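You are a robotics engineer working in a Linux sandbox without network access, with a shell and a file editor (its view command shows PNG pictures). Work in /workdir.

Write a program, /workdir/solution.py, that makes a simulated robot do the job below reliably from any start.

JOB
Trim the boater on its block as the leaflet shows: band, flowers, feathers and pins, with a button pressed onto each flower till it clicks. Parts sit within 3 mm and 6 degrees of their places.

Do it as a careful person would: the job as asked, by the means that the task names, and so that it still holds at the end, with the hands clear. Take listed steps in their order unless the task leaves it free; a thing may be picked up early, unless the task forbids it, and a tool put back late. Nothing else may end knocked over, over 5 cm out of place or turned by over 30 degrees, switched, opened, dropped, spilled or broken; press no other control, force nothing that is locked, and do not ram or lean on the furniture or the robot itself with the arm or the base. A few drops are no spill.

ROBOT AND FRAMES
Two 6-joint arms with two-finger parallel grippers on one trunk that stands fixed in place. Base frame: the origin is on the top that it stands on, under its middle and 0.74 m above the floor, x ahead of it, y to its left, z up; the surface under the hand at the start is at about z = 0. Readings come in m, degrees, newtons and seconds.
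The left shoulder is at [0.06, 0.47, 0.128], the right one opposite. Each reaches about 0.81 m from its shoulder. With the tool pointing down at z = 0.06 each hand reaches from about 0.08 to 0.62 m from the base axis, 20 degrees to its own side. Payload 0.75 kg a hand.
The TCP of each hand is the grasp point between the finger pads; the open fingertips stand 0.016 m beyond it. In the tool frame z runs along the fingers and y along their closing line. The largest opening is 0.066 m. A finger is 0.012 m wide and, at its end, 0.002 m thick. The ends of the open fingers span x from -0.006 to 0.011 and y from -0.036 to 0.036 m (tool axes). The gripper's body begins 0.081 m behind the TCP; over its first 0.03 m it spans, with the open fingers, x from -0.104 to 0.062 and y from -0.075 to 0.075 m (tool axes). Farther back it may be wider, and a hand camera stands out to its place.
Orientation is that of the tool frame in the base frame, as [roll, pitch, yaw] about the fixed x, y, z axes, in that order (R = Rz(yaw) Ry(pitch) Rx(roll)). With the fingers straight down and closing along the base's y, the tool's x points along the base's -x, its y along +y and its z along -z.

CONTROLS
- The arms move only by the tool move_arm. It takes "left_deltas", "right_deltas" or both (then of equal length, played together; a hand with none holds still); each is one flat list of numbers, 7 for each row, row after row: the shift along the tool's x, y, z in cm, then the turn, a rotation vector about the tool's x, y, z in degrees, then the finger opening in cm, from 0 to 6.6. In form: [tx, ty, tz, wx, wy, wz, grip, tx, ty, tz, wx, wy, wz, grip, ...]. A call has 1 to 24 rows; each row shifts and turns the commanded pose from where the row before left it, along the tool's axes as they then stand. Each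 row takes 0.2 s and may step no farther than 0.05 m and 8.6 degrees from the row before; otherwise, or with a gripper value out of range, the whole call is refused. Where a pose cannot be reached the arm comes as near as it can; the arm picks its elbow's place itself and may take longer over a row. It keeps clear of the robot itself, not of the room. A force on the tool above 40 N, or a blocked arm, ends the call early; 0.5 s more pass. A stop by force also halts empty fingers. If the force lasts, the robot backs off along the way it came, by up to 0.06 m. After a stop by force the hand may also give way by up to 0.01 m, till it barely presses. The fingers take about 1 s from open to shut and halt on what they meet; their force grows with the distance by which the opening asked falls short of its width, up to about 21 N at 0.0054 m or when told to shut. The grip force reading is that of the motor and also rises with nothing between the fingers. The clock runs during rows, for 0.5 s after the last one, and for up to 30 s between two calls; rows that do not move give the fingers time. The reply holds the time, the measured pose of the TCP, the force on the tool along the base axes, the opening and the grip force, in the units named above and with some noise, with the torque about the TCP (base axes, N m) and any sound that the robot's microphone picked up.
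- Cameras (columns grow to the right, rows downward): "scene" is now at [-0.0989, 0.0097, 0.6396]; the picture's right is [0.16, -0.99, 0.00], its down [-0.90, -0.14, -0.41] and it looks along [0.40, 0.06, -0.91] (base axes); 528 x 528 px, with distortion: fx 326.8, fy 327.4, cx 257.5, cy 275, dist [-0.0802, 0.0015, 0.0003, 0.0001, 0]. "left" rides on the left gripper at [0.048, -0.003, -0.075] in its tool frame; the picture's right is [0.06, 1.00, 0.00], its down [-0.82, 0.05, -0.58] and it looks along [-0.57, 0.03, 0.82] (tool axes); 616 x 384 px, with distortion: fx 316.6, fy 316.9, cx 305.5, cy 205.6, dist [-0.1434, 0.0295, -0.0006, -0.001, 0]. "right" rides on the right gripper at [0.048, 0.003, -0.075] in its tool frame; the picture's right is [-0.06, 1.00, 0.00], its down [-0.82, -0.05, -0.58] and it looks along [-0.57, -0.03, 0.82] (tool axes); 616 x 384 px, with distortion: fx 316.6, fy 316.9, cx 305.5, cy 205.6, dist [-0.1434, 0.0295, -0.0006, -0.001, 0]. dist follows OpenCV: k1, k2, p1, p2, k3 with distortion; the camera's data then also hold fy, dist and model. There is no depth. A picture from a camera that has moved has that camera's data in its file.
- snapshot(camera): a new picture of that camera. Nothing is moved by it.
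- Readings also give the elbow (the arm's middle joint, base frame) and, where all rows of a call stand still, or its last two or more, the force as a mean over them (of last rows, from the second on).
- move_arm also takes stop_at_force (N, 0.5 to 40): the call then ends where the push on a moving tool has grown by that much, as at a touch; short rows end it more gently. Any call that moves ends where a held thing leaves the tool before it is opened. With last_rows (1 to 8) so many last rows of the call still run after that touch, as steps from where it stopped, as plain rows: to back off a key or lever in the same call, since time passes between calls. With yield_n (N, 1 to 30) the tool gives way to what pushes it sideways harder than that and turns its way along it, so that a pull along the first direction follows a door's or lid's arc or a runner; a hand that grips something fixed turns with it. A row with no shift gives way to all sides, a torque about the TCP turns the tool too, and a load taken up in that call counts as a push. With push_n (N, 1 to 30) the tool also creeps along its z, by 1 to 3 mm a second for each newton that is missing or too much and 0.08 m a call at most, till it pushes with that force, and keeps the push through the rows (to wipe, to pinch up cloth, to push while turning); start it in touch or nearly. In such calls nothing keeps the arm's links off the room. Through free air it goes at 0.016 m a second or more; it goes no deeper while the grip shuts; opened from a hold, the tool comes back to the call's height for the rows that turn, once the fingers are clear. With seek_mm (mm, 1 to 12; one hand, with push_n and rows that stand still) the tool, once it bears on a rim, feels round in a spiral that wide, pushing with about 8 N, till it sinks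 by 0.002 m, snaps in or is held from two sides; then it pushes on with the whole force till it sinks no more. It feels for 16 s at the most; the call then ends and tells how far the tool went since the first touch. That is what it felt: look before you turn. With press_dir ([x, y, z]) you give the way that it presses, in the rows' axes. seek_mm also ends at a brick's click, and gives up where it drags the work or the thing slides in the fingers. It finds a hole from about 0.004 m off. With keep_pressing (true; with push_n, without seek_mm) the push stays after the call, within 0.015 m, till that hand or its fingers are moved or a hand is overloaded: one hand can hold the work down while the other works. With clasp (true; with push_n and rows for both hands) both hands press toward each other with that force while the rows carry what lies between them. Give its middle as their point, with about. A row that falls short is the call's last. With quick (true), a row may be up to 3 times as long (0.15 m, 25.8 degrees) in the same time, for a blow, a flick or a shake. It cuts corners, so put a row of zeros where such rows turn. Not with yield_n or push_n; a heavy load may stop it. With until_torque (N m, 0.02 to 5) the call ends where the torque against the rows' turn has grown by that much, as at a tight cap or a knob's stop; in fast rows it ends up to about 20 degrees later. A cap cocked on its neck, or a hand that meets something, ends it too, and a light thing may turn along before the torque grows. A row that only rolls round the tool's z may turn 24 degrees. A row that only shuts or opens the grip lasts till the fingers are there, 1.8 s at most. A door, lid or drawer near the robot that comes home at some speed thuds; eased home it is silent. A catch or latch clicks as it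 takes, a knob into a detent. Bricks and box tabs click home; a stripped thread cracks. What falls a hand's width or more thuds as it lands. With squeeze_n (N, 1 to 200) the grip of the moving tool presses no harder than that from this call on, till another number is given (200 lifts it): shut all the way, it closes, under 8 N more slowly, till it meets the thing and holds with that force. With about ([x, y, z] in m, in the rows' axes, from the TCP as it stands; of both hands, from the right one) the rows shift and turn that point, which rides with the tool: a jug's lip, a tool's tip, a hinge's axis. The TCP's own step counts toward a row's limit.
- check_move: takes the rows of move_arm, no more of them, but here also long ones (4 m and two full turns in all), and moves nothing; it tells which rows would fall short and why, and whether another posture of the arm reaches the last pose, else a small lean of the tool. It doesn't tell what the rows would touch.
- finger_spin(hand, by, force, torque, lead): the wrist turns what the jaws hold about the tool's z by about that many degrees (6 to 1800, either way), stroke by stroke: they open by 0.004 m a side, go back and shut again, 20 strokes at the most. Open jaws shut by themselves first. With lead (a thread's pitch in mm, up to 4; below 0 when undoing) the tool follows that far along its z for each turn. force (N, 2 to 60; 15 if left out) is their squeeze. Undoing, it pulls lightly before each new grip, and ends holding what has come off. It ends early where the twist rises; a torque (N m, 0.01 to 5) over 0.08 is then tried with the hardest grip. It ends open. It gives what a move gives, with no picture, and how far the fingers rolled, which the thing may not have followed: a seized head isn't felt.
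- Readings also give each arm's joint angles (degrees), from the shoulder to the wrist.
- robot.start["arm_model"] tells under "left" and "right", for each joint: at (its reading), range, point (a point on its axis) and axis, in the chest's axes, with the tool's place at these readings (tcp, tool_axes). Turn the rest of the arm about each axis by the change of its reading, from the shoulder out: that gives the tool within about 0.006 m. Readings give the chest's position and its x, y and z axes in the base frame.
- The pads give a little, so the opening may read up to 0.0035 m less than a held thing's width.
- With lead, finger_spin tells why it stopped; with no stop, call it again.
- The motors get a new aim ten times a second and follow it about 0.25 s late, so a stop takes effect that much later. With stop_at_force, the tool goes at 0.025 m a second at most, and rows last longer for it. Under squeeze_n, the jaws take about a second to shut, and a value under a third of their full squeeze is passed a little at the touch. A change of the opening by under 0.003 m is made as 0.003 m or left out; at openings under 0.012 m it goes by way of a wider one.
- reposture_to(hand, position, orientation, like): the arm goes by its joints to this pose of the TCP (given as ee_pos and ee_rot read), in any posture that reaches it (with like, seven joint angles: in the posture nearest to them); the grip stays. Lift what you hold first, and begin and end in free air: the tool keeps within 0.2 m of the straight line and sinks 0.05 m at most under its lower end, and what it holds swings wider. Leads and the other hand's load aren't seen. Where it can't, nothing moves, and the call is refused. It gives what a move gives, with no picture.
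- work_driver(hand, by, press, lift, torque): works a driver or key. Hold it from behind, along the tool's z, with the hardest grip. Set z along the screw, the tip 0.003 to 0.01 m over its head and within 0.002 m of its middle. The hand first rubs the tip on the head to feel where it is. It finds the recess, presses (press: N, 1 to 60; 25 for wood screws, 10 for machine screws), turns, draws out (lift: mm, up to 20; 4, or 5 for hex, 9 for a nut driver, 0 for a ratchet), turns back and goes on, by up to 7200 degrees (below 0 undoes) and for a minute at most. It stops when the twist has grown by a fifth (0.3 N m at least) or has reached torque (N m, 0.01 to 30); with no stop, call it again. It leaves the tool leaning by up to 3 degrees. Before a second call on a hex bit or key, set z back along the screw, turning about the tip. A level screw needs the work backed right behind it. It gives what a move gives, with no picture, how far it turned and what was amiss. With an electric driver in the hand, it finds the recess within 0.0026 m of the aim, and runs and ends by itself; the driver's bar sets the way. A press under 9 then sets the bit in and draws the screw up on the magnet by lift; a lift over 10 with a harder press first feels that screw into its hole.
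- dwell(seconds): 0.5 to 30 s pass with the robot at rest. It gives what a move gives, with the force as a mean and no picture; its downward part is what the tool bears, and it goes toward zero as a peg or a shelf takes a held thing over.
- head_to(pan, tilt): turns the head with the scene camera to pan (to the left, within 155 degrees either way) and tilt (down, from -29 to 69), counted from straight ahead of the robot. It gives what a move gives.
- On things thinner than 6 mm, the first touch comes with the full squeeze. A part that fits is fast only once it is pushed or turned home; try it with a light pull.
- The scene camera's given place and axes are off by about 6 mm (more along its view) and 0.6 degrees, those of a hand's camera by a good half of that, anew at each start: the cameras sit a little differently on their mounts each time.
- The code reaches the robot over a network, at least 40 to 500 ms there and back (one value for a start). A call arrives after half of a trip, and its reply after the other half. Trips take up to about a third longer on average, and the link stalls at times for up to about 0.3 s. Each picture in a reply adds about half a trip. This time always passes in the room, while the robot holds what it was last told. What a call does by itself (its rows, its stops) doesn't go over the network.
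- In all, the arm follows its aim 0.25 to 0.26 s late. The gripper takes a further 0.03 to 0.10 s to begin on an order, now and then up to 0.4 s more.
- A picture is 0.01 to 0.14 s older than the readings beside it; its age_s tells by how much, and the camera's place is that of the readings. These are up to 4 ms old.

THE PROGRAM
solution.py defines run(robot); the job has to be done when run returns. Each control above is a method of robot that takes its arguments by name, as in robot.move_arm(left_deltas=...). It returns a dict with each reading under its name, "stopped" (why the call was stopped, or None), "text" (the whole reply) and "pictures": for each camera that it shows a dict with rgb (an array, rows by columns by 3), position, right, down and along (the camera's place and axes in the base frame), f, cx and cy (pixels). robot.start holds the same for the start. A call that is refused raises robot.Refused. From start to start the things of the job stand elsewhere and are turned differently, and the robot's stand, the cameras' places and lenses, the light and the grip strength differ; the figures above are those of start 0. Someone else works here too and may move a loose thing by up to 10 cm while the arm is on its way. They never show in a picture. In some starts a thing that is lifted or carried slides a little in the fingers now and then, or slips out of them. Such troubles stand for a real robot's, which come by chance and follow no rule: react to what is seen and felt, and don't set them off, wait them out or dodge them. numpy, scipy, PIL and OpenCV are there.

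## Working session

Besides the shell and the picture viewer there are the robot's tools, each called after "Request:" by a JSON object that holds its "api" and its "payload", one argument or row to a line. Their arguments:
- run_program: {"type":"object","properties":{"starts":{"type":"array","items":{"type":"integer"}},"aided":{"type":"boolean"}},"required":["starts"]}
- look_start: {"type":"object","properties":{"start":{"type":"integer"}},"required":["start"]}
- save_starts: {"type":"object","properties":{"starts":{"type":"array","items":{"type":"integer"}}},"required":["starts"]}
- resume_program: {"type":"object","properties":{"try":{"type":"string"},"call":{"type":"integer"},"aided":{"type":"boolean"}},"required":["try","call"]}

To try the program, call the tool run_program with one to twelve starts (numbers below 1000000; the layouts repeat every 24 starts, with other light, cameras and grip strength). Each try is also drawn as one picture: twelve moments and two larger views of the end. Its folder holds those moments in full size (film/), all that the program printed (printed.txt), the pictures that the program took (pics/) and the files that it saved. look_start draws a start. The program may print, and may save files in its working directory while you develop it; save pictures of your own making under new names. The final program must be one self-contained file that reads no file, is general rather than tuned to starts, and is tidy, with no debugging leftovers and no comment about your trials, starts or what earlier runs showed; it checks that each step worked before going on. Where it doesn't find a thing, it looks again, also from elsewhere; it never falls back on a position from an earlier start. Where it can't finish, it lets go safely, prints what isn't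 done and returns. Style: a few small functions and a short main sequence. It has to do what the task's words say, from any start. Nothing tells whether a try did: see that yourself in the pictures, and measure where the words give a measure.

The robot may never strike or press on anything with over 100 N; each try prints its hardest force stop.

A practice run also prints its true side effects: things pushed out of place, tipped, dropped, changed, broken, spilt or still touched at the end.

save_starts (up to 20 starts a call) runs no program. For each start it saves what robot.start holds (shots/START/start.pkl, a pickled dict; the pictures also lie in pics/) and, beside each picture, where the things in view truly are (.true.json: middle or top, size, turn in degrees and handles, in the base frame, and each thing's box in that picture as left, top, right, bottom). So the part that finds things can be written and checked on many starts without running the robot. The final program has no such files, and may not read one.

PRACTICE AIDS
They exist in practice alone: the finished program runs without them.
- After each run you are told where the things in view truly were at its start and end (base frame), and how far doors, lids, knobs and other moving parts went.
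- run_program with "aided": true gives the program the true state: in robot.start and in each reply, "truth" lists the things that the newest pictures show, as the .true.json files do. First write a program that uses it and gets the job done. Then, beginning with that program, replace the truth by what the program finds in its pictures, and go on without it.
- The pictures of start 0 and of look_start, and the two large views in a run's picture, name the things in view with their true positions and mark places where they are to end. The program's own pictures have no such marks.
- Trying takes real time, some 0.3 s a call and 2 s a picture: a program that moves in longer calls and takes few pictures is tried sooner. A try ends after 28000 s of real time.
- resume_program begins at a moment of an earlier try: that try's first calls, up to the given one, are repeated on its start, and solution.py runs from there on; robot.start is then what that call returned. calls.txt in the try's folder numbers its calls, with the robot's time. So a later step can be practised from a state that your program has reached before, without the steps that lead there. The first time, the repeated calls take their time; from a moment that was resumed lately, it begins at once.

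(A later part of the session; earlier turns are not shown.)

View /workdir/pics/a.png

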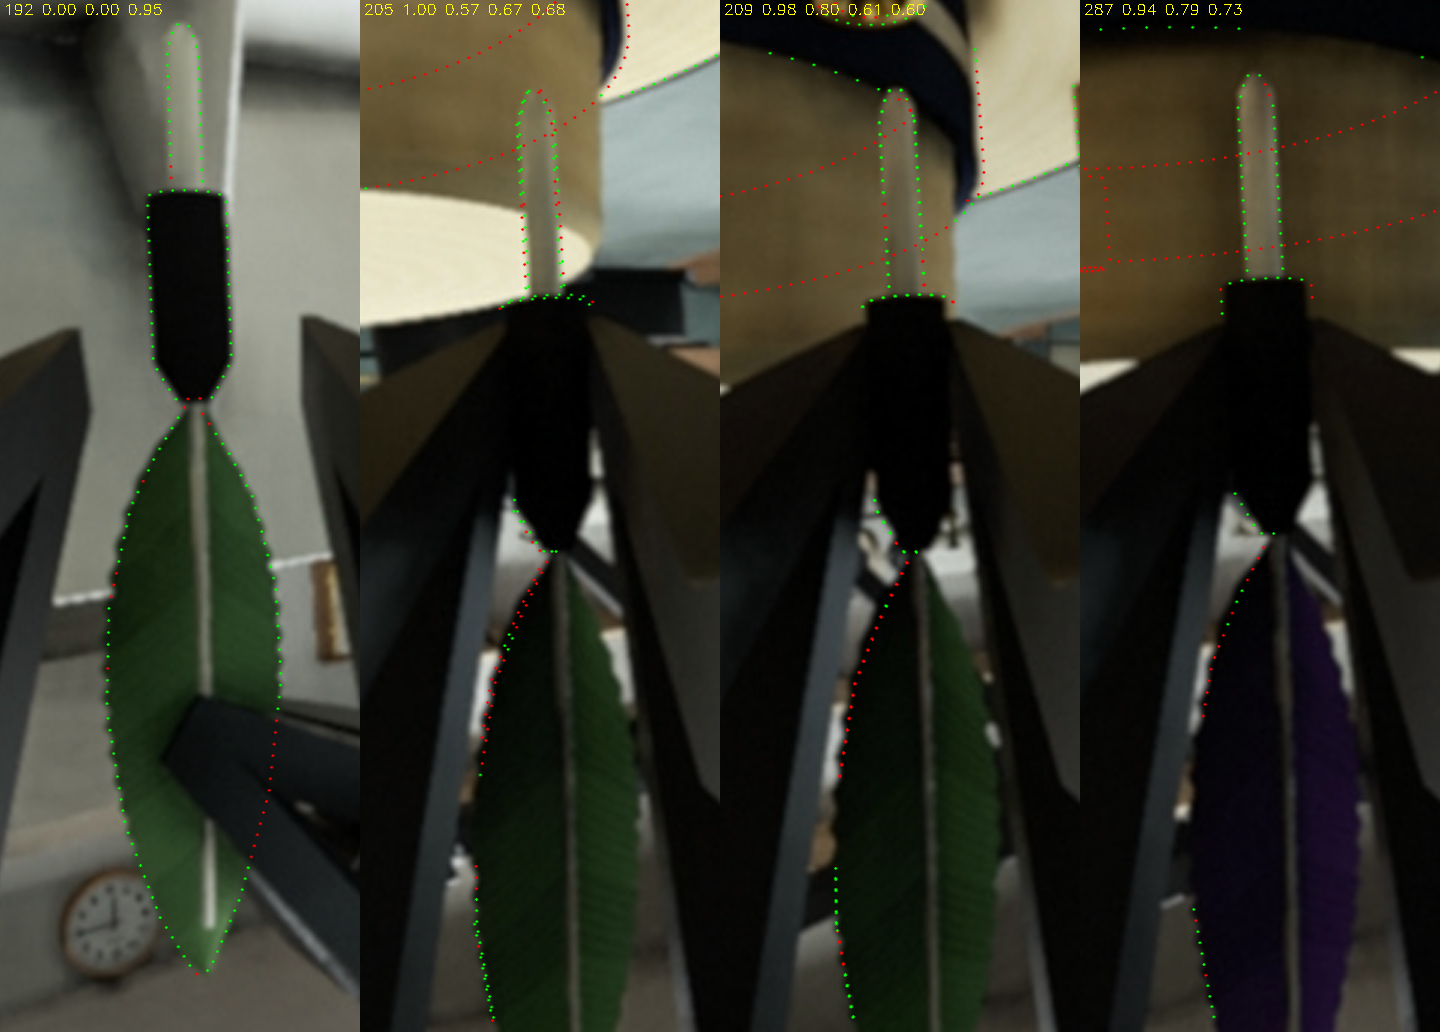

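```bash
cd /workdir && ls src dev && wc -l src/*.py && cat src/a_geom.py src/b_vision.py
```

```text
dev:
ba1.py
ba2.pkl
ba2.py
base0.py
c1.py
c2.py
c3.py
data.py
e1.py
e2.py
e3.py
e4.py
e5.py
edge.py
f1.py
f2.py
f3.py
fing.py
hook.py
k1.py
k2.py
k3.py
kfit.py
kfit2.py
kin.py
kq.py
lib.py
m1.py
m2.py
mk.sh
mont.py
p1.py
p2.py
p3.py
p4.py
plot.py
probe.pk
s1.py
s2.py
s3.py
s4.py
s5.py
s6.py
s7.py
s8.py
sub.py
t1.py
t2.py
t3.py
t4.py
t5.py
t6.py
t7.py
v.py
x0.py
x1.py
x2.py

src:
a_geom.py
b_vision.py
c_shapes.py
d_arm.py
e_survey.py
f_parts.py
g_plan.py
h_work.py
  105 src/a_geom.py
  212 src/b_vision.py
  143 src/c_shapes.py
  325 src/d_arm.py
  148 src/e_survey.py
  100 src/f_parts.py
  134 src/g_plan.py
  369 src/h_work.py
 1536 total
"""Trim a boater as its leaflet shows: band, flowers, press buttons, pins, feathers.

Lengths are in millimetres, angles in degrees, poses are 4 x 4 matrices. The arms' readings
are some degrees off, so every picture is used to refine one joint estimate of the arms' errors
and of the parts' poses, by laying the parts' known outlines on the edges in the picture.
"""
from collections import namedtuple

import cv2
import numpy as np
from scipy.spatial import ConvexHull
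from scipy.spatial.transform import Rotation

norm = np.linalg.norm
inv = np.linalg.inv


# ---------------------------------------------------------------- geometry

def shift(x=0.0, y=0.0, z=0.0):
    T = np.eye(4)
    T[:3, 3] = x, y, z
    return T


def turn(axis, degrees):
    """Rotation about 'x', 'y' or 'z'; an array of angles gives a stack of poses."""
    i, j = {'x': (1, 2), 'y': (2, 0), 'z': (0, 1)}[axis]
    a = np.radians(degrees)
    T = np.tile(np.eye(4), np.shape(a) + (1, 1))
    T[..., i, i] = T[..., j, j] = np.cos(a)
    T[..., j, i], T[..., i, j] = np.sin(a), -np.sin(a)
    return T


def from_step(step):
    """Pose from a shift and a rotation vector."""
    T = shift(*step[:3])
    T[:3, :3] = cv2.Rodrigues(np.radians(step[3:]).astype(float))[0]
    return T


def to_step(T):
    return np.r_[T[:3, 3], Rotation.from_matrix(T[:3, :3]).as_rotvec(degrees=True)]


def apply(T, points):
    return np.asarray(points) @ np.swapaxes(T[..., :3, :3], -1, -2) + T[..., None, :3, 3]


def place(T):
    return T[..., :3, 3]


def heading(T):
    return np.degrees(np.arctan2(T[1, 0], T[0, 0]))


def wrap(angle, period=360):
    return (angle + period / 2) % period - period / 2


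def hand_pose(point, yaw, tilt=0.0, roll=0.0):
    """Fingers down, then swung by tilt toward yaw; at roll 0 the camera trails behind them."""
    return shift(*point) @ turn('z', yaw) @ turn('y', 180 - tilt) @ turn('z', roll)


# ---------------------------------------------------------------- kinematics

SIDE = {'left': 1, 'right': -1}
JOINT_RANGE = np.array([[-170, 170], [-100, 66], [18, 172], [-170, 170], [12, 122], [-170, 170]])
UPPER_ARM, FOREARM, HAND = np.hypot(59.5, 300), 300.0, 200.0


def shoulder(side):
    return shift(60, 470 * SIDE[side], 128)


def links(side, q):
    """Poses of elbow and tool for one set of joint angles or a stack of them."""
    q = np.asarray(q).T
    elbow = (shoulder(side) @ turn('z', q[0]) @ turn('y', q[1]) @ shift(59.5, 0, 300)
             @ turn('y', q[2] - 90))
    wrist = elbow @ shift(FOREARM) @ turn('x', q[3]) @ turn('y', q[4]) @ turn('x', q[5])
    return elbow, wrist @ shift(HAND) @ turn('y', 90)


def joints(side, T):
    """Joint angles for one tool pose or a stack; out of reach they are those of the stretched arm."""
    w = place(T) - HAND * T[..., :3, 2] - place(shoulder(side))
    d, a, b = norm(w, axis=-1), UPPER_ARM, FOREARM
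    at_shoulder, at_elbow = np.degrees(np.arccos(np.clip(
        [(a * a + d * d - b * b) / (2 * a * d), (a * a + b * b - d * d) / (2 * a * b)], -1, 1)))
    waist = np.degrees(np.arctan2(w[..., 1], w[..., 0]))
    lift = 78.78 - np.degrees(np.arcsin(w[..., 2] / d)) - at_shoulder
    bend = 191.22 - at_elbow
    M = np.moveaxis(turn('y', 90 - lift - bend) @ turn('z', -waist) @ T @ turn('y', -90), (-2, -1), (0, 1))
    wrist = np.arctan2([M[1, 0], np.hypot(M[1, 0], M[2, 0]), M[0, 1]], [-M[2, 0], M[0, 0], M[0, 2]])
    return np.stack([waist, lift, bend, *np.degrees(wrist)], -1)


def joint_margin(q):
    return np.minimum(q - JOINT_RANGE[:, 0], JOINT_RANGE[:, 1] - q).min(-1)


# ---------------------------------------------------------------- estimation

class Belief:
    """A joint Gaussian over named blocks of small corrections."""

    def __init__(self):
        self.mean, self.cov, self.slots = np.zeros(0), np.zeros((0, 0)), {}

    def __getitem__(self, name):
        return self.mean[self.slots[name]]

    def fade(self, name, sigma, keep=0.0):
        """Add a block, or let it drift: it keeps that share and tends to a spread of sigma."""
        if name not in self.slots:
            self.slots[name] = np.arange(len(sigma)) + len(self.mean)
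            self.mean, self.cov = np.pad(self.mean, (0, len(sigma))), np.pad(self.cov, (0, len(sigma)))
        k = self.slots[name]
        self.mean[k] *= keep
        self.cov[k] *= keep
        self.cov[:, k] *= keep
        self.cov[k, k] += np.square(sigma) * (1 - keep * keep)

    def loosen(self, name, sigma):
        k = self.slots[name]
        self.cov[k, k] += np.square(sigma)

    def slope(self, pose):
        """pose() and its derivative by every correction, as steps in its own frame."""
        T, J = pose(), np.zeros((6, len(self.mean)))
        back = inv(T)
        for k in range(len(self.mean)):
            self.mean[k] += 1e-3
            D = back @ pose()
            self.mean[k] -= 1e-3
            J[:, k] = np.r_[place(D), np.degrees([D[2, 1], D[0, 2], D[1, 0]])] / 1e-3
        return T, J


class View:
    """A picture, with a function that gives its camera's believed pose."""

    def __init__(self, camera, picture, pose, covers=()):
        self.camera = camera
        self.rgb, self.pose, self.covers = picture['rgb'].astype(np.float32), pose, covers
        self.focus = np.array([picture['f'], picture.get('fy', picture['f'])])
        self.middle = np.array([picture['cx'], picture['cy']])
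        self.dist = np.array(picture.get('dist', np.zeros(5)), float)
        self.size = np.array(self.rgb.shape[1::-1])

    def pixels(self, points):
        """Pixels of points that are given in the camera's frame."""
        xy = np.clip(points[..., :2] / np.maximum(points[..., 2:], 1), -1.6, 1.6)
        k1, k2, p1, p2 = self.dist[:4]
        r2 = (xy * xy).sum(-1, keepdims=True)
        xy = xy * (1 + k1 * r2 + k2 * r2 * r2 + 2 * (xy @ [p2, p1])[..., None]) + r2 * [p2, p1]
        return xy * self.focus + self.middle

    def project(self, points):
        return self.pixels(apply(inv(self.pose()), points))

    def on_plane(self, pixels, height):
        """The points at that height which show at these pixels."""
        xy = (np.reshape(pixels, (-1, 1, 2)) - self.middle) / self.focus
        xy = cv2.undistortPoints(xy, np.eye(3), self.dist)[:, 0]
        T = self.pose()
        rays = np.c_[xy, np.ones(len(xy))] @ T[:3, :3].T
        return place(T) + rays * (height - T[2, 3]) / np.minimum(rays[:, 2:], -1e-3)

    def colours(self, pixels):
        p = pixels.astype(np.float32)
        return cv2.remap(self.rgb, p[..., 0], p[..., 1], cv2.INTER_LINEAR, borderMode=cv2.BORDER_REPLICATE)


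# A shape is a list of layers, the foremost first. A layer is the union of convex pieces (point
# clouds) or, if it is a hole, what they have in common. tint is the colour direction in which
# its inside outshines its outside, or ANY, or HIDES for a layer that only covers those behind.
Layer = namedtuple('Layer', 'tint pieces hole', defaults=[False])
Outline = namedtuple('Outline', 'points normals tints layers')
ANY, HIDES = (0, 0, 0), None


def silhouette(piece):
    """Corners of a convex piece's silhouette (camera frame) and its sides' outward normals."""
    piece = piece[piece[:, 2] > 10]
    xy = (piece[:, :2] / piece[:, 2:]).astype(np.float32)
    order = cv2.convexHull(xy, returnPoints=False)[:, 0] if len(xy) > 2 else []
    if len(order) < 3:
        return None
    corners = piece[np.r_[order, order[0]]]
    flat = corners[:, :2] / corners[:, 2:]
    sides = np.diff(flat, axis=0)
    lengths = norm(sides, axis=1) + 1e-12
    return corners, flat, sides[:, ::-1] * [1, -1] / lengths[:, None], lengths


def outside(hull, points):
    """How far points lie outside a silhouette, in focal lengths."""
    _, flat, normals, _ = hull
    return (points[:, :2] / points[:, 2:] @ normals.T - (flat[:-1] * normals).sum(1)).max(1)


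def outline(view, shape, T):
    """Points along the edges of a shape that has the pose T in the camera's frame, as far as
    neither the shape itself nor the view's covers hide them."""
    pixel = 1 / view.focus[0]
    front, found = [h for h in map(silhouette, view.covers) if h], []
    for number, layer in enumerate(shape):
        hulls = [h for h in (silhouette(apply(T, p)) for p in layer.pieces) if h]
        for hull in hulls if layer.tint is not HIDES else ():
            corners, _, normals, lengths = hull
            arc = np.r_[0, np.cumsum(lengths)]
            count = int(np.clip(arc[-1] / (4 * pixel), 10, 3000))
            along = np.interp((np.arange(count) + 0.5) / count * arc[-1], arc, np.arange(len(arc)))
            k = along.astype(int)
            points = corners[k] + (along - k)[:, None] * (corners[k + 1] - corners[k])
            shown = np.flatnonzero((abs(view.pixels(points) - view.size / 2) < view.size / 2 - 4).all(1))
            shown = shown[::1 + len(shown) // 150]
            points, k, seen = points[shown], k[shown], np.full(len(shown), True)
            for other in front:
                seen &= outside(other, points) > 2.5 * pixel
            for other in hulls:
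                if other is not hull:
                    seen &= outside(other, points) * (-1 if layer.hole else 1) > 0.5 * pixel
            found.append((points[seen], normals[k][seen], np.tile(layer.tint, (seen.sum(), 1)),
                          np.full(seen.sum(), number)))
        front += [] if layer.hole else hulls
    return Outline(*map(np.concatenate, zip(*found))) if found else Outline([], [], [], [])


def contrast(inside, beyond, tints):
    """Strength of the edges between these colours, relative to their brightness."""
    step = inside - beyond
    signed = (step * tints).sum(-1)
    strength = np.where(tints.any(-1), signed, norm(step, axis=-1) / np.sqrt(3))
    return strength / (20 + (inside + beyond).mean(-1) / 2)


def edge_offsets(view, edges, reach):
    """Distance along each normal to the best edge within reach pixels, and its strength."""
    steps = np.arange(-reach - 1.5, reach + 1.6, 0.5)
    across = view.pixels(edges.points)[:, None] + steps[:, None] * edges.normals[:, None]
    sideways = edges.normals[:, None, ::-1] * [1, -1]
    profile = sum(view.colours(across + k * sideways) for k in (-1, 0, 1)) / 3
    mean = profile.mean(1, keepdims=True)
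    half = (profile[:, :-4] - profile[:, 4:]) / 2
    strength, steps = contrast(mean + half, mean - half, edges.tints[:, None]), steps[2:-2]
    before, here, after = strength[:, :-2], strength[:, 1:-1], strength[:, 2:]
    peaks = np.where((here >= before) & (here > after), here, 0)
    best = np.arange(len(peaks)), np.argmax(peaks * np.exp(-(steps[1:-1] / reach) ** 2), 1)
    curve = np.minimum(before - 2 * here + after, -1e-9)[best]
    return steps[1:-1][best[1]] + np.clip(0.25 * (before - after)[best] / curve, -0.5, 0.5), peaks[best]


def best_shift(view, edges, spread):
    """The shift in the picture, of that covariance, that puts an outline on the most edges."""
    reach = np.clip(3 * np.sqrt(np.diag(spread)), 2, 60)
    grid = np.stack(np.meshgrid(*(np.arange(-r, r + 1, 1.5) for r in reach)), -1).reshape(-1, 2)
    some = slice(None, None, 1 + len(edges.points) // 90)
    at, out = view.pixels(edges.points[some]) + grid[:, None], 1.5 * edges.normals[some]
    along = out[:, ::-1] * [1, -1]
    score = contrast(view.colours(at - out), view.colours(at + out), edges.tints[some])
    score -= contrast(view.colours(at - along), view.colours(at + along), np.zeros(3))
    score = np.clip(score / 0.25, -0.2, 1).mean(1)
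    return grid[np.argmax(score - 0.006 * (grid @ inv(spread + np.eye(2)) * grid).sum(1))]


def pixel_slopes(view, points, T):
    """Derivatives of the points' pixels by a step of the pose T that carries them."""
    steps = [T @ from_step(1e-2 * unit) @ inv(T) for unit in np.eye(6)]
    return np.stack([view.pixels(apply(S, points)) - view.pixels(points) for S in steps], -1) / 1e-2


def fit(belief, view, shape, pose, least=0.5, hidden=None):
    """Lay a shape, believed at pose(), on the picture and return the share of its outline that
    was found. The belief is updated only if that share is at least `least`."""
    def relative():
        return inv(view.pose()) @ pose()

    prior, share = belief.mean.copy(), 0.0
    for stage, reach in enumerate((None, 10, 10, 7, 5, 3.5, 2.5, 2)):
        T, J = belief.slope(relative) if stage in (0, 3) else (relative(), J)
        edges = outline(view, shape, T)
        if hidden and len(edges.points):
            seen = ~hidden(apply(view.pose(), edges.points), place(view.pose()))
            edges = Outline(*(field[seen] for field in edges))
        if len(edges.points) < 8:
            share = 0.0
            break
        slopes, spread = pixel_slopes(view, edges.points, T), J @ belief.cov @ J.T
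        if reach is None:
            A = slopes.mean(0)
            W, miss = np.eye(2), best_shift(view, edges, A @ spread @ A.T)
        else:
            A = (edges.normals[:, :, None] * slopes).sum(1)
            reach = min(reach, 2 + 3 * np.sqrt((A @ spread * A).sum(1).max()))
            miss, strength = edge_offsets(view, edges, np.ceil(2 * reach) / 2)
            weight = np.clip(strength / 0.1 - 0.3, 0, 1) / (1 + (2 * miss / reach) ** 2) ** 2
            share = np.mean((strength > 0.05) & (abs(miss) < 1.2))
            W = np.diag(weight * min(1, 40 / len(miss)) / 0.4 ** 2)
            for number in set(edges.layers):    # blur makes a whole layer look a little fat or thin
                w = W @ (edges.layers == number)
                W = W - np.outer(w, w) / (w[edges.layers == number].sum() + 1 / 0.3 ** 2)
        gain = belief.cov @ J.T @ inv(np.eye(6) + A.T @ W @ A @ spread) @ A.T @ W
        belief.mean = prior + gain @ (miss + A @ J @ (belief.mean - prior))
    if share < least or not share:
        belief.mean = prior
    else:
        cov = belief.cov - gain @ A @ J @ belief.cov
        belief.cov = (cov + cov.T) / 2
    return share
```

```bash
cd /workdir && cat src/c_shapes.py src/d_arm.py
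```

```text
# ---------------------------------------------------------------- shapes

def oval(a, b, z, x=0.0, y=0.0):
    t = np.linspace(0, 2 * np.pi, int(10 * np.sqrt(max(a, b))) + 4, endpoint=False)
    return np.c_[x + a * np.cos(t), y + b * np.sin(t), np.full(len(t), z)]


def drum(a, b, bottom, top):
    return np.vstack([oval(a, b, bottom), oval(a, b, top)])


def lathe(*profile, x=0.0, y=0.0):
    """A round piece from pairs of radius and height."""
    return np.vstack([oval(r, r, z, x, y) for r, z in profile])


def block(x, y, z, pitch=1e3):
    """A grid of points that fills the box with these ranges."""
    axes = [np.linspace(a, b, int(abs(b - a) / pitch) + 2) for a, b in (x, y, z)]
    return np.unique(np.stack(np.meshgrid(*axes), -1).reshape(-1, 3), axis=0)


def petals(at, radius, turned, *heights):
    angles = np.radians(np.arange(0, 360, 60) + turned)
    return [oval(0.85 * at, 0.85 * at, heights[0])] + [
        lathe(*((radius, z) for z in heights), x=at * np.cos(a), y=at * np.sin(a)) for a in angles]


def vane(*stations):
    """A stretch of a feather, from pairs of half width and height; it curves toward y."""
    return np.array([(x, 1.5 + (z - 25) / 47 + ((z - 25) / 42) ** 2 + y, z)
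                     for w, z in stations for x in (w, -w) for y in (1.05, -1.05)])


def squashed(shape, direction, ratio):
    S = np.eye(3) + (ratio - 1) * np.outer(direction, direction)
    return [layer._replace(pieces=[piece @ S for piece in layer.pieces]) for layer in shape]


class Solid:
    """A convex obstacle, the hull of some points."""

    def __init__(self, points):
        faces = np.unique(ConvexHull(points).equations[:, :3].round(1), axis=0)
        normals = np.vstack([faces, np.delete(block((-1, 1), (-1, 1), (-1, 1), 2), 13, 0)])
        self.points, self.normals = points, normals / norm(normals, axis=1, keepdims=True)
        self.offsets = (points @ self.normals.T).max(0)
        self.middle = (points.min(0) + points.max(0)) / 2
        self.radius = norm(points - self.middle, axis=1).max()

    def distance(self, points):
        return (points @ self.normals.T - self.offsets).max(-1)


def solids(*clouds):
    return [Solid(cloud) for cloud in clouds]


BRIGHT, DARK, NOT_BLUE = (1 / 3,) * 3, (-1 / 3,) * 3, (0, 0, -1)

# The hat's frame lies on the table, x away from the robot. Each flower's colour names its peg.
BRIM_TOP, PEG_TOP, CROWN_TOP = 25.0, 44.3, 88.0
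PEGS = {'red': (-60.6, 88.3), 'yellow': (-95.7, 34.2), 'pink': (-95.7, -34.2), 'blue': (-60.6, -88.3)}
CROWN = np.vstack([oval(70, 80, BRIM_TOP), oval(68, 78, 82), oval(65, 75, CROWN_TOP)])
HAT_SOLIDS = solids(drum(127, 137, 21, BRIM_TOP - 1), drum(115, 125, 0, 21), CROWN,
                    *(lathe((3, BRIM_TOP), (3, PEG_TOP), x=x, y=y) for x, y in PEGS.values()))

# The band's x points at its bow. Pins and feathers have their origin where they rest on a rim.
BAND_TOP = 26.0
BOW_TUBES, PLAIN_TUBES = ([(x, y, BAND_TOP) for y in (19, -19)] for x in (95, -95))
BOW, LUGS = block((82, 108), (-33, 33), (0, BAND_TOP)), block((-101, -82), (-25, 25), (0, BAND_TOP))
BAND = [Layer(DARK, [oval(3.85, 3.85, z, x, y) for x, y, z in BOW_TUBES + PLAIN_TUBES]),
        Layer(ANY, [oval(5.6, 5.6, z, x, y) for x, y, z in BOW_TUBES + PLAIN_TUBES]),
        Layer(ANY, [lathe((5.6, 0.2), (5.6, z - 1), x=x, y=y) for x, y, z in PLAIN_TUBES]),
        Layer(HIDES, [BOW]),
        Layer(BRIGHT, [oval(81.5, 71.45, BAND_TOP + 0.1), oval(81.5, 71.45, 0.7)], hole=True),
        Layer(DARK, [drum(84.45, 74.2, 0.7, BAND_TOP + 0.1)])]
FLOWER_TOP, BUTTON_TOP = 11.0, 14.0
FLOWER = [Layer(DARK, [oval(3.1, 3.1, FLOWER_TOP)]), Layer(ANY, petals(10.2, 5.6, 0, FLOWER_TOP)),
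          Layer(ANY, petals(13.7, 8, 30, 8.1)), Layer(ANY, petals(14.8, 8.6, 0, 4, 0))]
BUTTON = [Layer(NOT_BLUE, [lathe((8.3, 0), (9, 2), (9, 8), (8, 11.5), (4, 13.5), (0.5, BUTTON_TOP))])]
SHAFT_LENGTH = 21.0
SHAFT = lathe((1, -SHAFT_LENGTH), (2, -18), (2, 0))
PEARL = lathe(*((7.4 * np.cos(t), 33.2 + 8.4 * np.sin(t)) for t in np.linspace(-1.4, 1.4, 11)))
PIN = [Layer(ANY, [PEARL]), Layer(NOT_BLUE, [lathe((2.9, 0), (2.9, 28)), lathe((4.9, 0), (4.9, 2.6))]),
       Layer(ANY, [SHAFT])]
FERRULE = lathe((5.1, 0), (5.1, 19.8), (2.5, 24.2))
VANE = [vane((0.4, 25), (4.7, 31), (8.2, 37), (11.5, 49), (12.3, 62)),
        vane((12.3, 62), (10.4, 78), (5.8, 93), (1, 103))]
PLUMES = {colour: [Layer(DARK, [FERRULE]), Layer(tint, VANE), Layer(ANY, [SHAFT])]
          for colour, tint in (('green', (-0.5, 1, -0.5)), ('purple', (0.5, -1, 0.5)))}

# The holder's x points from its feathers to its pins.
HOLDER_TOP = 28.0
HOLES = {'green feather': -75, 'purple feather': -25, 'first pin': 25, 'second pin': 75}
HOLDER_BLOCK = block((-100, 100), (-25, 25), (0, HOLDER_TOP))
HOLDER = [Layer((1.5, -1, -0.5), [HOLDER_BLOCK])]

# A leaflet stands on an easel, whose frame lies at the board's foot; the board leans toward x.
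EASEL_WIDTH, EASEL_DEPTH = 420.0, 193.0
BOARD = apply(turn('y', 30), block((-2, 2), (-210, 210), (0, 306)))
FOOT = block((0, EASEL_DEPTH), (-210, 210), (0, 3))
RIBS = [np.array([[x, y + dy, z] for x, z in ((0, 0), (185, 0), (110, 190)) for dy in (-4, 4)]) for y in (-127, 127)]
EASEL = [Layer(ANY, [BOARD, FOOT])]
EASEL_SOLIDS = solids(BOARD, FOOT, *RIBS)


def hat_shape(bare_pegs):
    pegs = [lathe((2.4, BRIM_TOP), (2.4, PEG_TOP - 2.4), (1.7, PEG_TOP - 0.7), (0.3, PEG_TOP), x=x, y=y)
            for x, y in bare_pegs]
    return [Layer(HIDES, [CROWN]), Layer(NOT_BLUE, pegs), Layer((1, 0, 0), [oval(125.1, 135, BRIM_TOP)])]


# The gripper in the tool's frame. A finger's y counts outward from its pad.
PADS = shift(3, 0, 10)
FINGER_TIP = np.array([[13.9, 16.7, -16], [8.14, 0.13, 16.4], [-1.85, -0.12, 15.3], [-13.4, 3.1, -16]])
FINGER_ROOT = np.array([FINGER_TIP[0], FINGER_TIP[3], [14, 0, -16], [18, 24, -30], [25, 26, -60],
                        [25, 0, -60], [-24, 3, -45]])
FINGER_SLICES = [block((np.interp(z, (-80, -16, 16), (-25, -13.5, -2.5)), np.interp(z, (-80, -16, 16), (25, 14, 8.5))),
                       (0, np.interp(z, (-80, -30, -16, 16), (26, 24, 17, 2))), (z, z), 14)
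                 for z in (16, 8, 0, -8, -16, -28, -42, -58, -74)]
FINGER = np.vstack(FINGER_SLICES)
HOUSING = [block((-32, 32), (-75, 75), (-111, -81), 26), block((-104, -32), (-38, 38), (-140, -96), 26),
           block((35, 64), (-22, 22), (-110, -66), 23), block((-35, 35), (-35, 35), (-230, -140), 46)]
FINGER_SOLIDS, HAND_SOLIDS = solids(np.vstack(FINGER_SLICES[:5]), np.vstack(FINGER_SLICES[4:])), solids(*HOUSING)
FOREARM_SOLIDS = solids(block((-40, 340), (-40, 40), (-40, 40)))
UPPER_ARM_SOLIDS = solids(block((-100, 0), (-40, 40), (-300, 40)))
STAND_SOLIDS = solids(drum(48, 48, 0, 30), block((-28, 28), (-28, 28), (0, 700)), block((-130, 0), (-30, 30), (500, 700)), *(
    piece + [60, y, 0] for y in (470, -470) for piece in (drum(103, 103, 0, 125), drum(55, 55, 0, 190))))


def finger_frames(width):
    return [np.diag([1.0, sign, 1, 1]) @ shift(0, width / 2) for sign in (1, -1)]


def both_fingers(points, width):
    return [apply(T, points) for T in finger_frames(width)]


def finger_shape(width):
    return [Layer(HIDES, both_fingers(FINGER_ROOT, width)), Layer(DARK, both_fingers(FINGER_TIP, width))]


# ---------------------------------------------------------------- things and arms

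class Trouble(Exception):
    """A step did not work out; it may be tried again."""


FAR = 60.0


def gaps_to(bodies, points):
    """Distance, up to FAR, from points to the nearest of these pairs of pose and solids."""
    flat = points.reshape(-1, 3)
    gaps, squares = np.full(len(flat), FAR), (flat * flat).sum(1)
    for T, pieces in bodies:
        for solid in pieces:
            middle = apply(T, [solid.middle])[0]
            near = np.flatnonzero(squares - flat @ (2 * middle) < (solid.radius + FAR) ** 2 - middle @ middle)
            if len(near):
                gaps[near] = np.minimum(gaps[near], solid.distance(apply(inv(T), flat[near])))
    return gaps.reshape(points.shape[:-1])


def hand_bodies(T, width):
    return [(T, HAND_SOLIDS)] + [(T @ F, FINGER_SOLIDS) for F in finger_frames(width)]


def hand_points(width):
    return np.vstack(HOUSING + both_fingers(FINGER, width))


class Thing:
    """Something with a believed pose: on the table, or riding on a carrier (an arm or a thing)."""

    def __init__(self, cell, name, shape, pieces):
        self.cell, self.belief, self.name, self.shape, self.solids = cell, cell.belief, name, shape, pieces
        self.cloud = np.vstack([s.points[::1 + len(s.points) // 40] for s in pieces])
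        self.carrier = self.pivot = self.offset = None
        cell.things[name] = self

    def put(self, T, sigma, carrier=None, pivot=None):
        """Believe it at T in the carrier's frame, give or take sigma about a pivot."""
        self.carrier, self.pivot = carrier, T if pivot is None else pivot
        self.offset = inv(self.pivot) @ T
        self.belief.fade(self.name, sigma)

    def forget(self):
        self.carrier = self.pivot = None

    def located(self):
        return self.pivot is not None and (not isinstance(self.carrier, Thing) or self.carrier.located())

    def local(self):
        return self.pivot @ from_step(self.belief[self.name]) @ self.offset

    def pose(self):
        return self.carrier.pose() @ self.local() if self.carrier else self.local()

    def look(self):
        """Its shape as it shows now."""
        return self.shape


FRICTION = np.array([0.08, 0.65, 0.38, 0.1, 0.1, 0.1])      # how far each joint trails its command
STIFFNESS = np.array([43, 280, 230, 10, 37, 10]) * 17.45    # N mm per degree
PLAY = (0.5,) * 3 + (0.1,) * 3                              # what the model of an arm's errors leaves over


class Arm:
    """Moves the true tool pose: it undoes the believed errors of the readings and joint friction."""

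    def __init__(self, cell, side):
        self.cell, self.belief, self.side = cell, cell.belief, side
        self.belief.fade(side, (2,) * 6 + (6,) * 3 + (3.5,) * 3 + (0.4,) * 3)
        self.belief.fade(side + ' play', PLAY)
        self.q = None
        self.read()
        self.command, self.opening = links(side, self.q)[1], 66.0
        self.drag, self.sag = np.zeros(6), np.zeros(6)

    def read(self):
        reply = self.cell.reply
        T = shift(*np.multiply(reply[self.side + '_ee_pos'], 1000))
        T[:3, :3] = Rotation.from_euler('xyz', reply[self.side + '_ee_rot'], degrees=True).as_matrix()
        q = joints(self.side, T)
        if self.q is not None:
            self.belief.fade(self.side + ' play', PLAY, np.exp(-norm(q - self.q) / 40))
        self.q, self.width = q, 1000 * reply[self.side + '_gripper_width']

    def pose(self, q=None):
        error = self.belief[self.side]
        tool = links(self.side, (self.q if q is None else q) + error[:6])[1]
        return shift(*error[6:9]) @ tool @ from_step(self.belief[self.side + ' play'])

    def aim(self, T):
        """The joint readings at which the tool truly has the pose T."""
        error = self.belief[self.side]
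        return joints(self.side, shift(*-error[6:9]) @ T @ from_step(-self.belief[self.side + ' play'])) - error[:6]

    def mount(self):
        s = SIDE[self.side]
        return (shift(48, -3 * s, -74.7) @ turn('z', 90 - 3.45 * s) @ turn('x', -35.1)
                @ from_step(self.belief[self.side][9:]))

    def other(self):
        return next(arm for arm in self.cell.arms if arm is not self)

    def load(self):
        return next((t for t in self.cell.things.values() if t.carrier is self), None)

    def bodies(self):
        elbow = links(self.side, self.q)[0]
        return hand_bodies(self.pose(), self.width) + [(elbow, FOREARM_SOLIDS),
                                                       (elbow @ turn('y', 90 - self.q[2]), UPPER_ARM_SOLIDS)]

    def snapshot(self):
        picture = self.cell.robot.snapshot(camera=self.side)['pictures'][self.side]
        fingers = both_fingers(FINGER_TIP, self.width) + both_fingers(FINGER_ROOT, self.width)
        return View(self, picture, lambda: self.pose() @ self.mount(), [apply(inv(self.mount()), p) for p in fingers])

    def send(self, poses, **options):
        """Command these poses, in rows that the robot accepts."""
        rows = []
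        for T in poses:
            whole = to_step(inv(self.command) @ T)
            for left in range(int(max(norm(whole[:3]) / 48, norm(whole[3:]) / 8.3)) + 1, 0, -1):
                step = to_step(inv(self.command) @ T) / left
                self.command = self.command @ from_step(step)
                rows.append([*step[:3] / 10, *step[3:], self.opening / 10])
        for first in range(0, len(rows), 24):
            deltas = [float(v) for row in rows[first:first + 24] for v in row]
            self.cell.note(self.cell.robot.move_arm(**{self.side + '_deltas': deltas}, **options))
            if self.cell.reply['stopped']:
                self.command, self.drag, self.sag = links(self.side, self.q)[1], np.zeros(6), np.zeros(6)
                raise Trouble(f'the {self.side} arm was stopped: {self.cell.reply["stopped"]}')

    def follow(self, path, push=None, rest=2):
        """Take the joints along a path. In free air, learn from where they come to rest; in touch,
        bear down with `push` newtons."""
        poses, before = [], self.q
        tips = place(self.pose(self.q + np.vstack([np.zeros(6), np.eye(6)])) @ PADS)
        strain = (push or 0) * np.degrees(tips[0, 2] - tips[1:, 2]) / STIFFNESS
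        for q in path:
            self.drag = np.clip(self.drag + (q - before) / 0.2, -1, 1)
            poses.append(links(self.side, q + self.sag + self.drag * FRICTION + strain)[1])
            before = q
        self.send(poses + poses[-1:] * rest)
        if push is None and not any('out of reach' in key for key in self.cell.reply):
            self.sag = np.clip(self.sag + before - self.q, -3, 3)

    def line(self, T, pace=10, **options):
        """Move straight to T, by `pace` millimetres a row."""
        start = self.pose()
        step = to_step(inv(start) @ T)
        count = int(max(norm(step[:3]) / pace, norm(step[3:]) / 4)) + 1
        self.follow([self.aim(start @ from_step(step * (k + 1) / count)) for k in range(count)], **options)

    def descend(self, T, tip=place(PADS), within=0.6, slack=0.8, stride=8, along=(0, 0, -1)):
        """Come to T along a downward direction, with the point `tip` of the tool on course, and
        return the height that is left if something resists."""
        goal, along, owed, sag = apply(T, [tip])[0], np.divide(along, -along[2]), 0.0, self.sag
        for _ in range(45):
            at = apply(self.pose(), [tip])[0]
            height = at[2] - goal[2]
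            aside = norm((goal - max(height, 0) * along - at)[:2])
            if height < slack and (aside < within or height < -4):
                break
            drop = 0 if height < slack else min(max(height / 2, 3.5), height, stride)
            course = goal - max(height - drop, 0) * along
            if aside > 4 or drop > 6:
                self.line(shift(*course - goal) @ T, 8)
            else:
                self.steer(at, course, drop * along, to_step(T @ inv(self.pose()))[5])
            owed = max(0, owed + drop + apply(self.pose(), [tip])[0, 2] - at[2])
            within += 0.1 * (not drop)
            if owed > 6 + drop or (owed > 3 and self.cell.reply[self.side + '_wrist_force'][2] > 15):
                self.sag = sag
                self.line(self.pose(), push=0)
                break
            sag = self.sag if owed < 1 else sag
        return apply(self.pose(), [tip])[0, 2] - goal[2]

    def steer(self, at, course, sink, yaw):
        """Sink a little, and swing the point that is `at` onto its course. The heavy joints stick
        and slip, so they only ever sink, and the swing is left to the wrist."""
        now = self.pose()
        wrist = apply(now, [(0, 0, -HAND)])[0]
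        error = course - at - sink - np.cross([0, 0, np.radians(yaw)], at - wrist)
        swing = np.degrees([-error[1], error[0]]) / min((at - wrist)[2], -100)
        self.drag[1:3] *= 1 if sink.any() else 0.7
        self.line(shift(*wrist + sink) @ from_step(0.85 * np.r_[0, 0, 0, swing, yaw]) @ shift(*-wrist) @ now, 3)

    def grip(self, opening, **options):
        self.opening = float(np.clip(opening, 0, 66))
        self.send([self.command] * 5, **options)

    def points(self, path, width, load=()):
        """For each set of joint angles, points of the hand with its load, and of the forearm's axis."""
        return (apply(self.pose(path), np.vstack([hand_points(width), *load])),
                apply(links(self.side, path)[0], [[x, 0, 0] for x in range(0, 301, 50)]))

    def travel(self, T, gap=20):
        """Go to T through free air, by the joints."""
        held = self.load()
        bodies, load = self.cell.bodies(self, held), [apply(held.local(), held.cloud)] if held else []

        def clearance(path):
            hand, forearm = self.points(path, max(self.width, self.opening), load)
            return np.hstack([gaps_to(bodies, hand), hand[..., 2] - 10, gaps_to(bodies, forearm) - 35]).min(1)

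        start, goal = self.q, self.aim(T)
        ends, best, corners = clearance(np.array([start, goal])) - 2, -np.inf, None
        if joint_margin(goal) < -3 or ends[1] < -6:
            raise Trouble(f'the {self.side} arm cannot get there')
        for vias in self.detours(start, goal):
            way = [start, *vias, goal]
            path = np.vstack([self.leg(a, b) for a, b in zip(way, way[1:])])
            along = np.cumsum(norm(np.diff(place(self.pose(np.vstack([start, path]))), axis=0), axis=1))
            slack = np.clip(np.minimum(along, along[-1] - along) / 70 - 0.5, 0, 1)
            least = np.minimum(np.interp(along, (0, along[-1]), ends) if along[-1] < 70 else
                               np.where(along < along[-1] / 2, *ends), gap)
            spare = (clearance(path) - least - slack * (gap - least)).min()
            if spare > best:
                best, corners = spare, way
            if best > -1:
                break
        if best < -gap / 2:
            raise Trouble(f'the {self.side} arm finds no free way')
        for a, b in zip(corners, corners[1:]):
            path = np.vstack([a, self.leg(a, b, 32, 7)])
            self.follow([*path[1:-1], *(b + share * (path[-2] - b) for share in (0.4, 0.12, 0))], rest=3)
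        if norm(place(T - self.pose())) > 20:
            raise Trouble(f'the {self.side} arm did not get there')

    def leg(self, a, b, pace=15, swing=5):
        """Joint angles from a to b, so close that the tool steps no farther than pace and swing."""
        poses = links(self.side, np.linspace(a, b, 9))[1]
        steps = np.array([to_step(T) for T in inv(poses[:-1]) @ poses[1:]])
        count = int(8 * max(norm(steps[:, :3], axis=1).max() / pace, norm(steps[:, 3:], axis=1).max() / swing)) + 1
        return np.linspace(a, b, count + 1)[1:]

    def detours(self, start, goal):
        """Ever wider ways between two postures: straight, over the top, then at random."""
        yield []
        rng = np.random.default_rng(0)
        for height in (110, 150, 190, 230):
            yield [self.raised(q, height) for q in (start, goal)]
        for spread in np.linspace(0.2, 1, 60):
            height, back = rng.uniform(100, 260), rng.uniform(0, 0.25) * spread
            middle = start + rng.uniform(0.2, 0.8) * (goal - start) + spread * rng.normal(0, (20, 15, 15, 10, 10, 30))
            yield [self.raised(q, height, back) for q in (start, middle, goal)]

    def raised(self, q, height, back=0.0):
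        """A posture with the tool at least that high, drawn in by a share `back` or as the reach demands."""
        T = self.pose(q)
        T[2, 3] = max(T[2, 3], height)
        inward = (place(shoulder(self.side)) - place(T)) * [1, 1, 0]
        options = [self.aim(shift(*share * inward) @ T) for share in back + np.arange(0, 0.4, 0.04)]
        best = next((o for o in options if o[2] > 25), options[-1])
        best[3:] += 360 * np.round((q - best)[3:] / 360)
        return np.clip(best, *JOINT_RANGE.T)

    def park(self):
        home = hand_pose((200, 490 * SIDE[self.side], 260), 0)
        if norm(place(home - self.pose())) > 30:
            self.travel(home)


class Cell:
    """The robot, its two arms and what is known of the things on the table."""

    def __init__(self, robot):
        self.robot, self.reply, self.belief, self.things = robot, robot.start, Belief(), {}
        self.belief.fade('scene', (5, 5, 8, 0.6, 0.6, 0.6))
        self.arms = [Arm(self, side) for side in SIDE]
        self.room, self.doubts, self.clicks = None, [], 0

    def __getitem__(self, name):
        return self.things[name]

    def note(self, reply):
        self.reply = reply
        self.clicks += any(sound in str(reply.get('heard')) for sound in ('snap', 'click'))
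        for arm in self.arms:
            arm.read()

    def bodies(self, *skip):
        """Poses and solids of the stand, the things and the arms."""
        return ([(np.eye(4), STAND_SOLIDS)]
                + [(t.pose(), t.solids) for t in self.things.values() if t.located() and t not in skip]
                + [body for arm in self.arms if arm not in skip for body in arm.bodies()])

    def snapshot(self, pan=0, tilt=60):
        """A picture from the head, with both arms out of the way."""
        for arm in self.arms:
            arm.park()
        if norm(np.subtract(self.reply['head pan, tilt'], (pan, tilt))) > 1:
            self.note(self.robot.head_to(pan=pan, tilt=tilt))
        return self.head_view(self.robot.snapshot(camera='scene')['pictures']['scene'])

    def head_view(self, picture):
        T = shift(*np.multiply(picture['position'], 1000))
        T[:3, :3] = np.transpose([picture['right'], picture['down'], picture['along']])
        return View(None, picture, lambda: T @ from_step(self.belief['scene']))

    def see(self, view, thing, least=0.5):
        """Refine the belief with what a view shows of a thing; return the share that was found."""
        bodies = self.bodies(thing, view.camera)

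        def hidden(points, eye):
            rays = (eye - points) / norm(eye - points, axis=1, keepdims=True)
            steps = np.r_[2:30:2, 30:160:6][:, None]
            return (gaps_to(bodies, points[:, None] + steps * rays[:, None]) < -0.7).any(1)

        return fit(self.belief, view, thing.look(), thing.pose, least, hidden)

    def match(self, view, thing, guesses, sigma, least=0.5, carrier=None):
        """Put a thing at the guessed pose from which it fits the view best; return the share found."""
        shares = []
        for T in guesses if len(guesses) > 1 else ():
            thing.put(T, sigma, carrier)
            shares.append(self.see(view, thing, 2))
        thing.put(guesses[np.argmax(shares or [0])], sigma, carrier)
        return self.see(view, thing, least)
```

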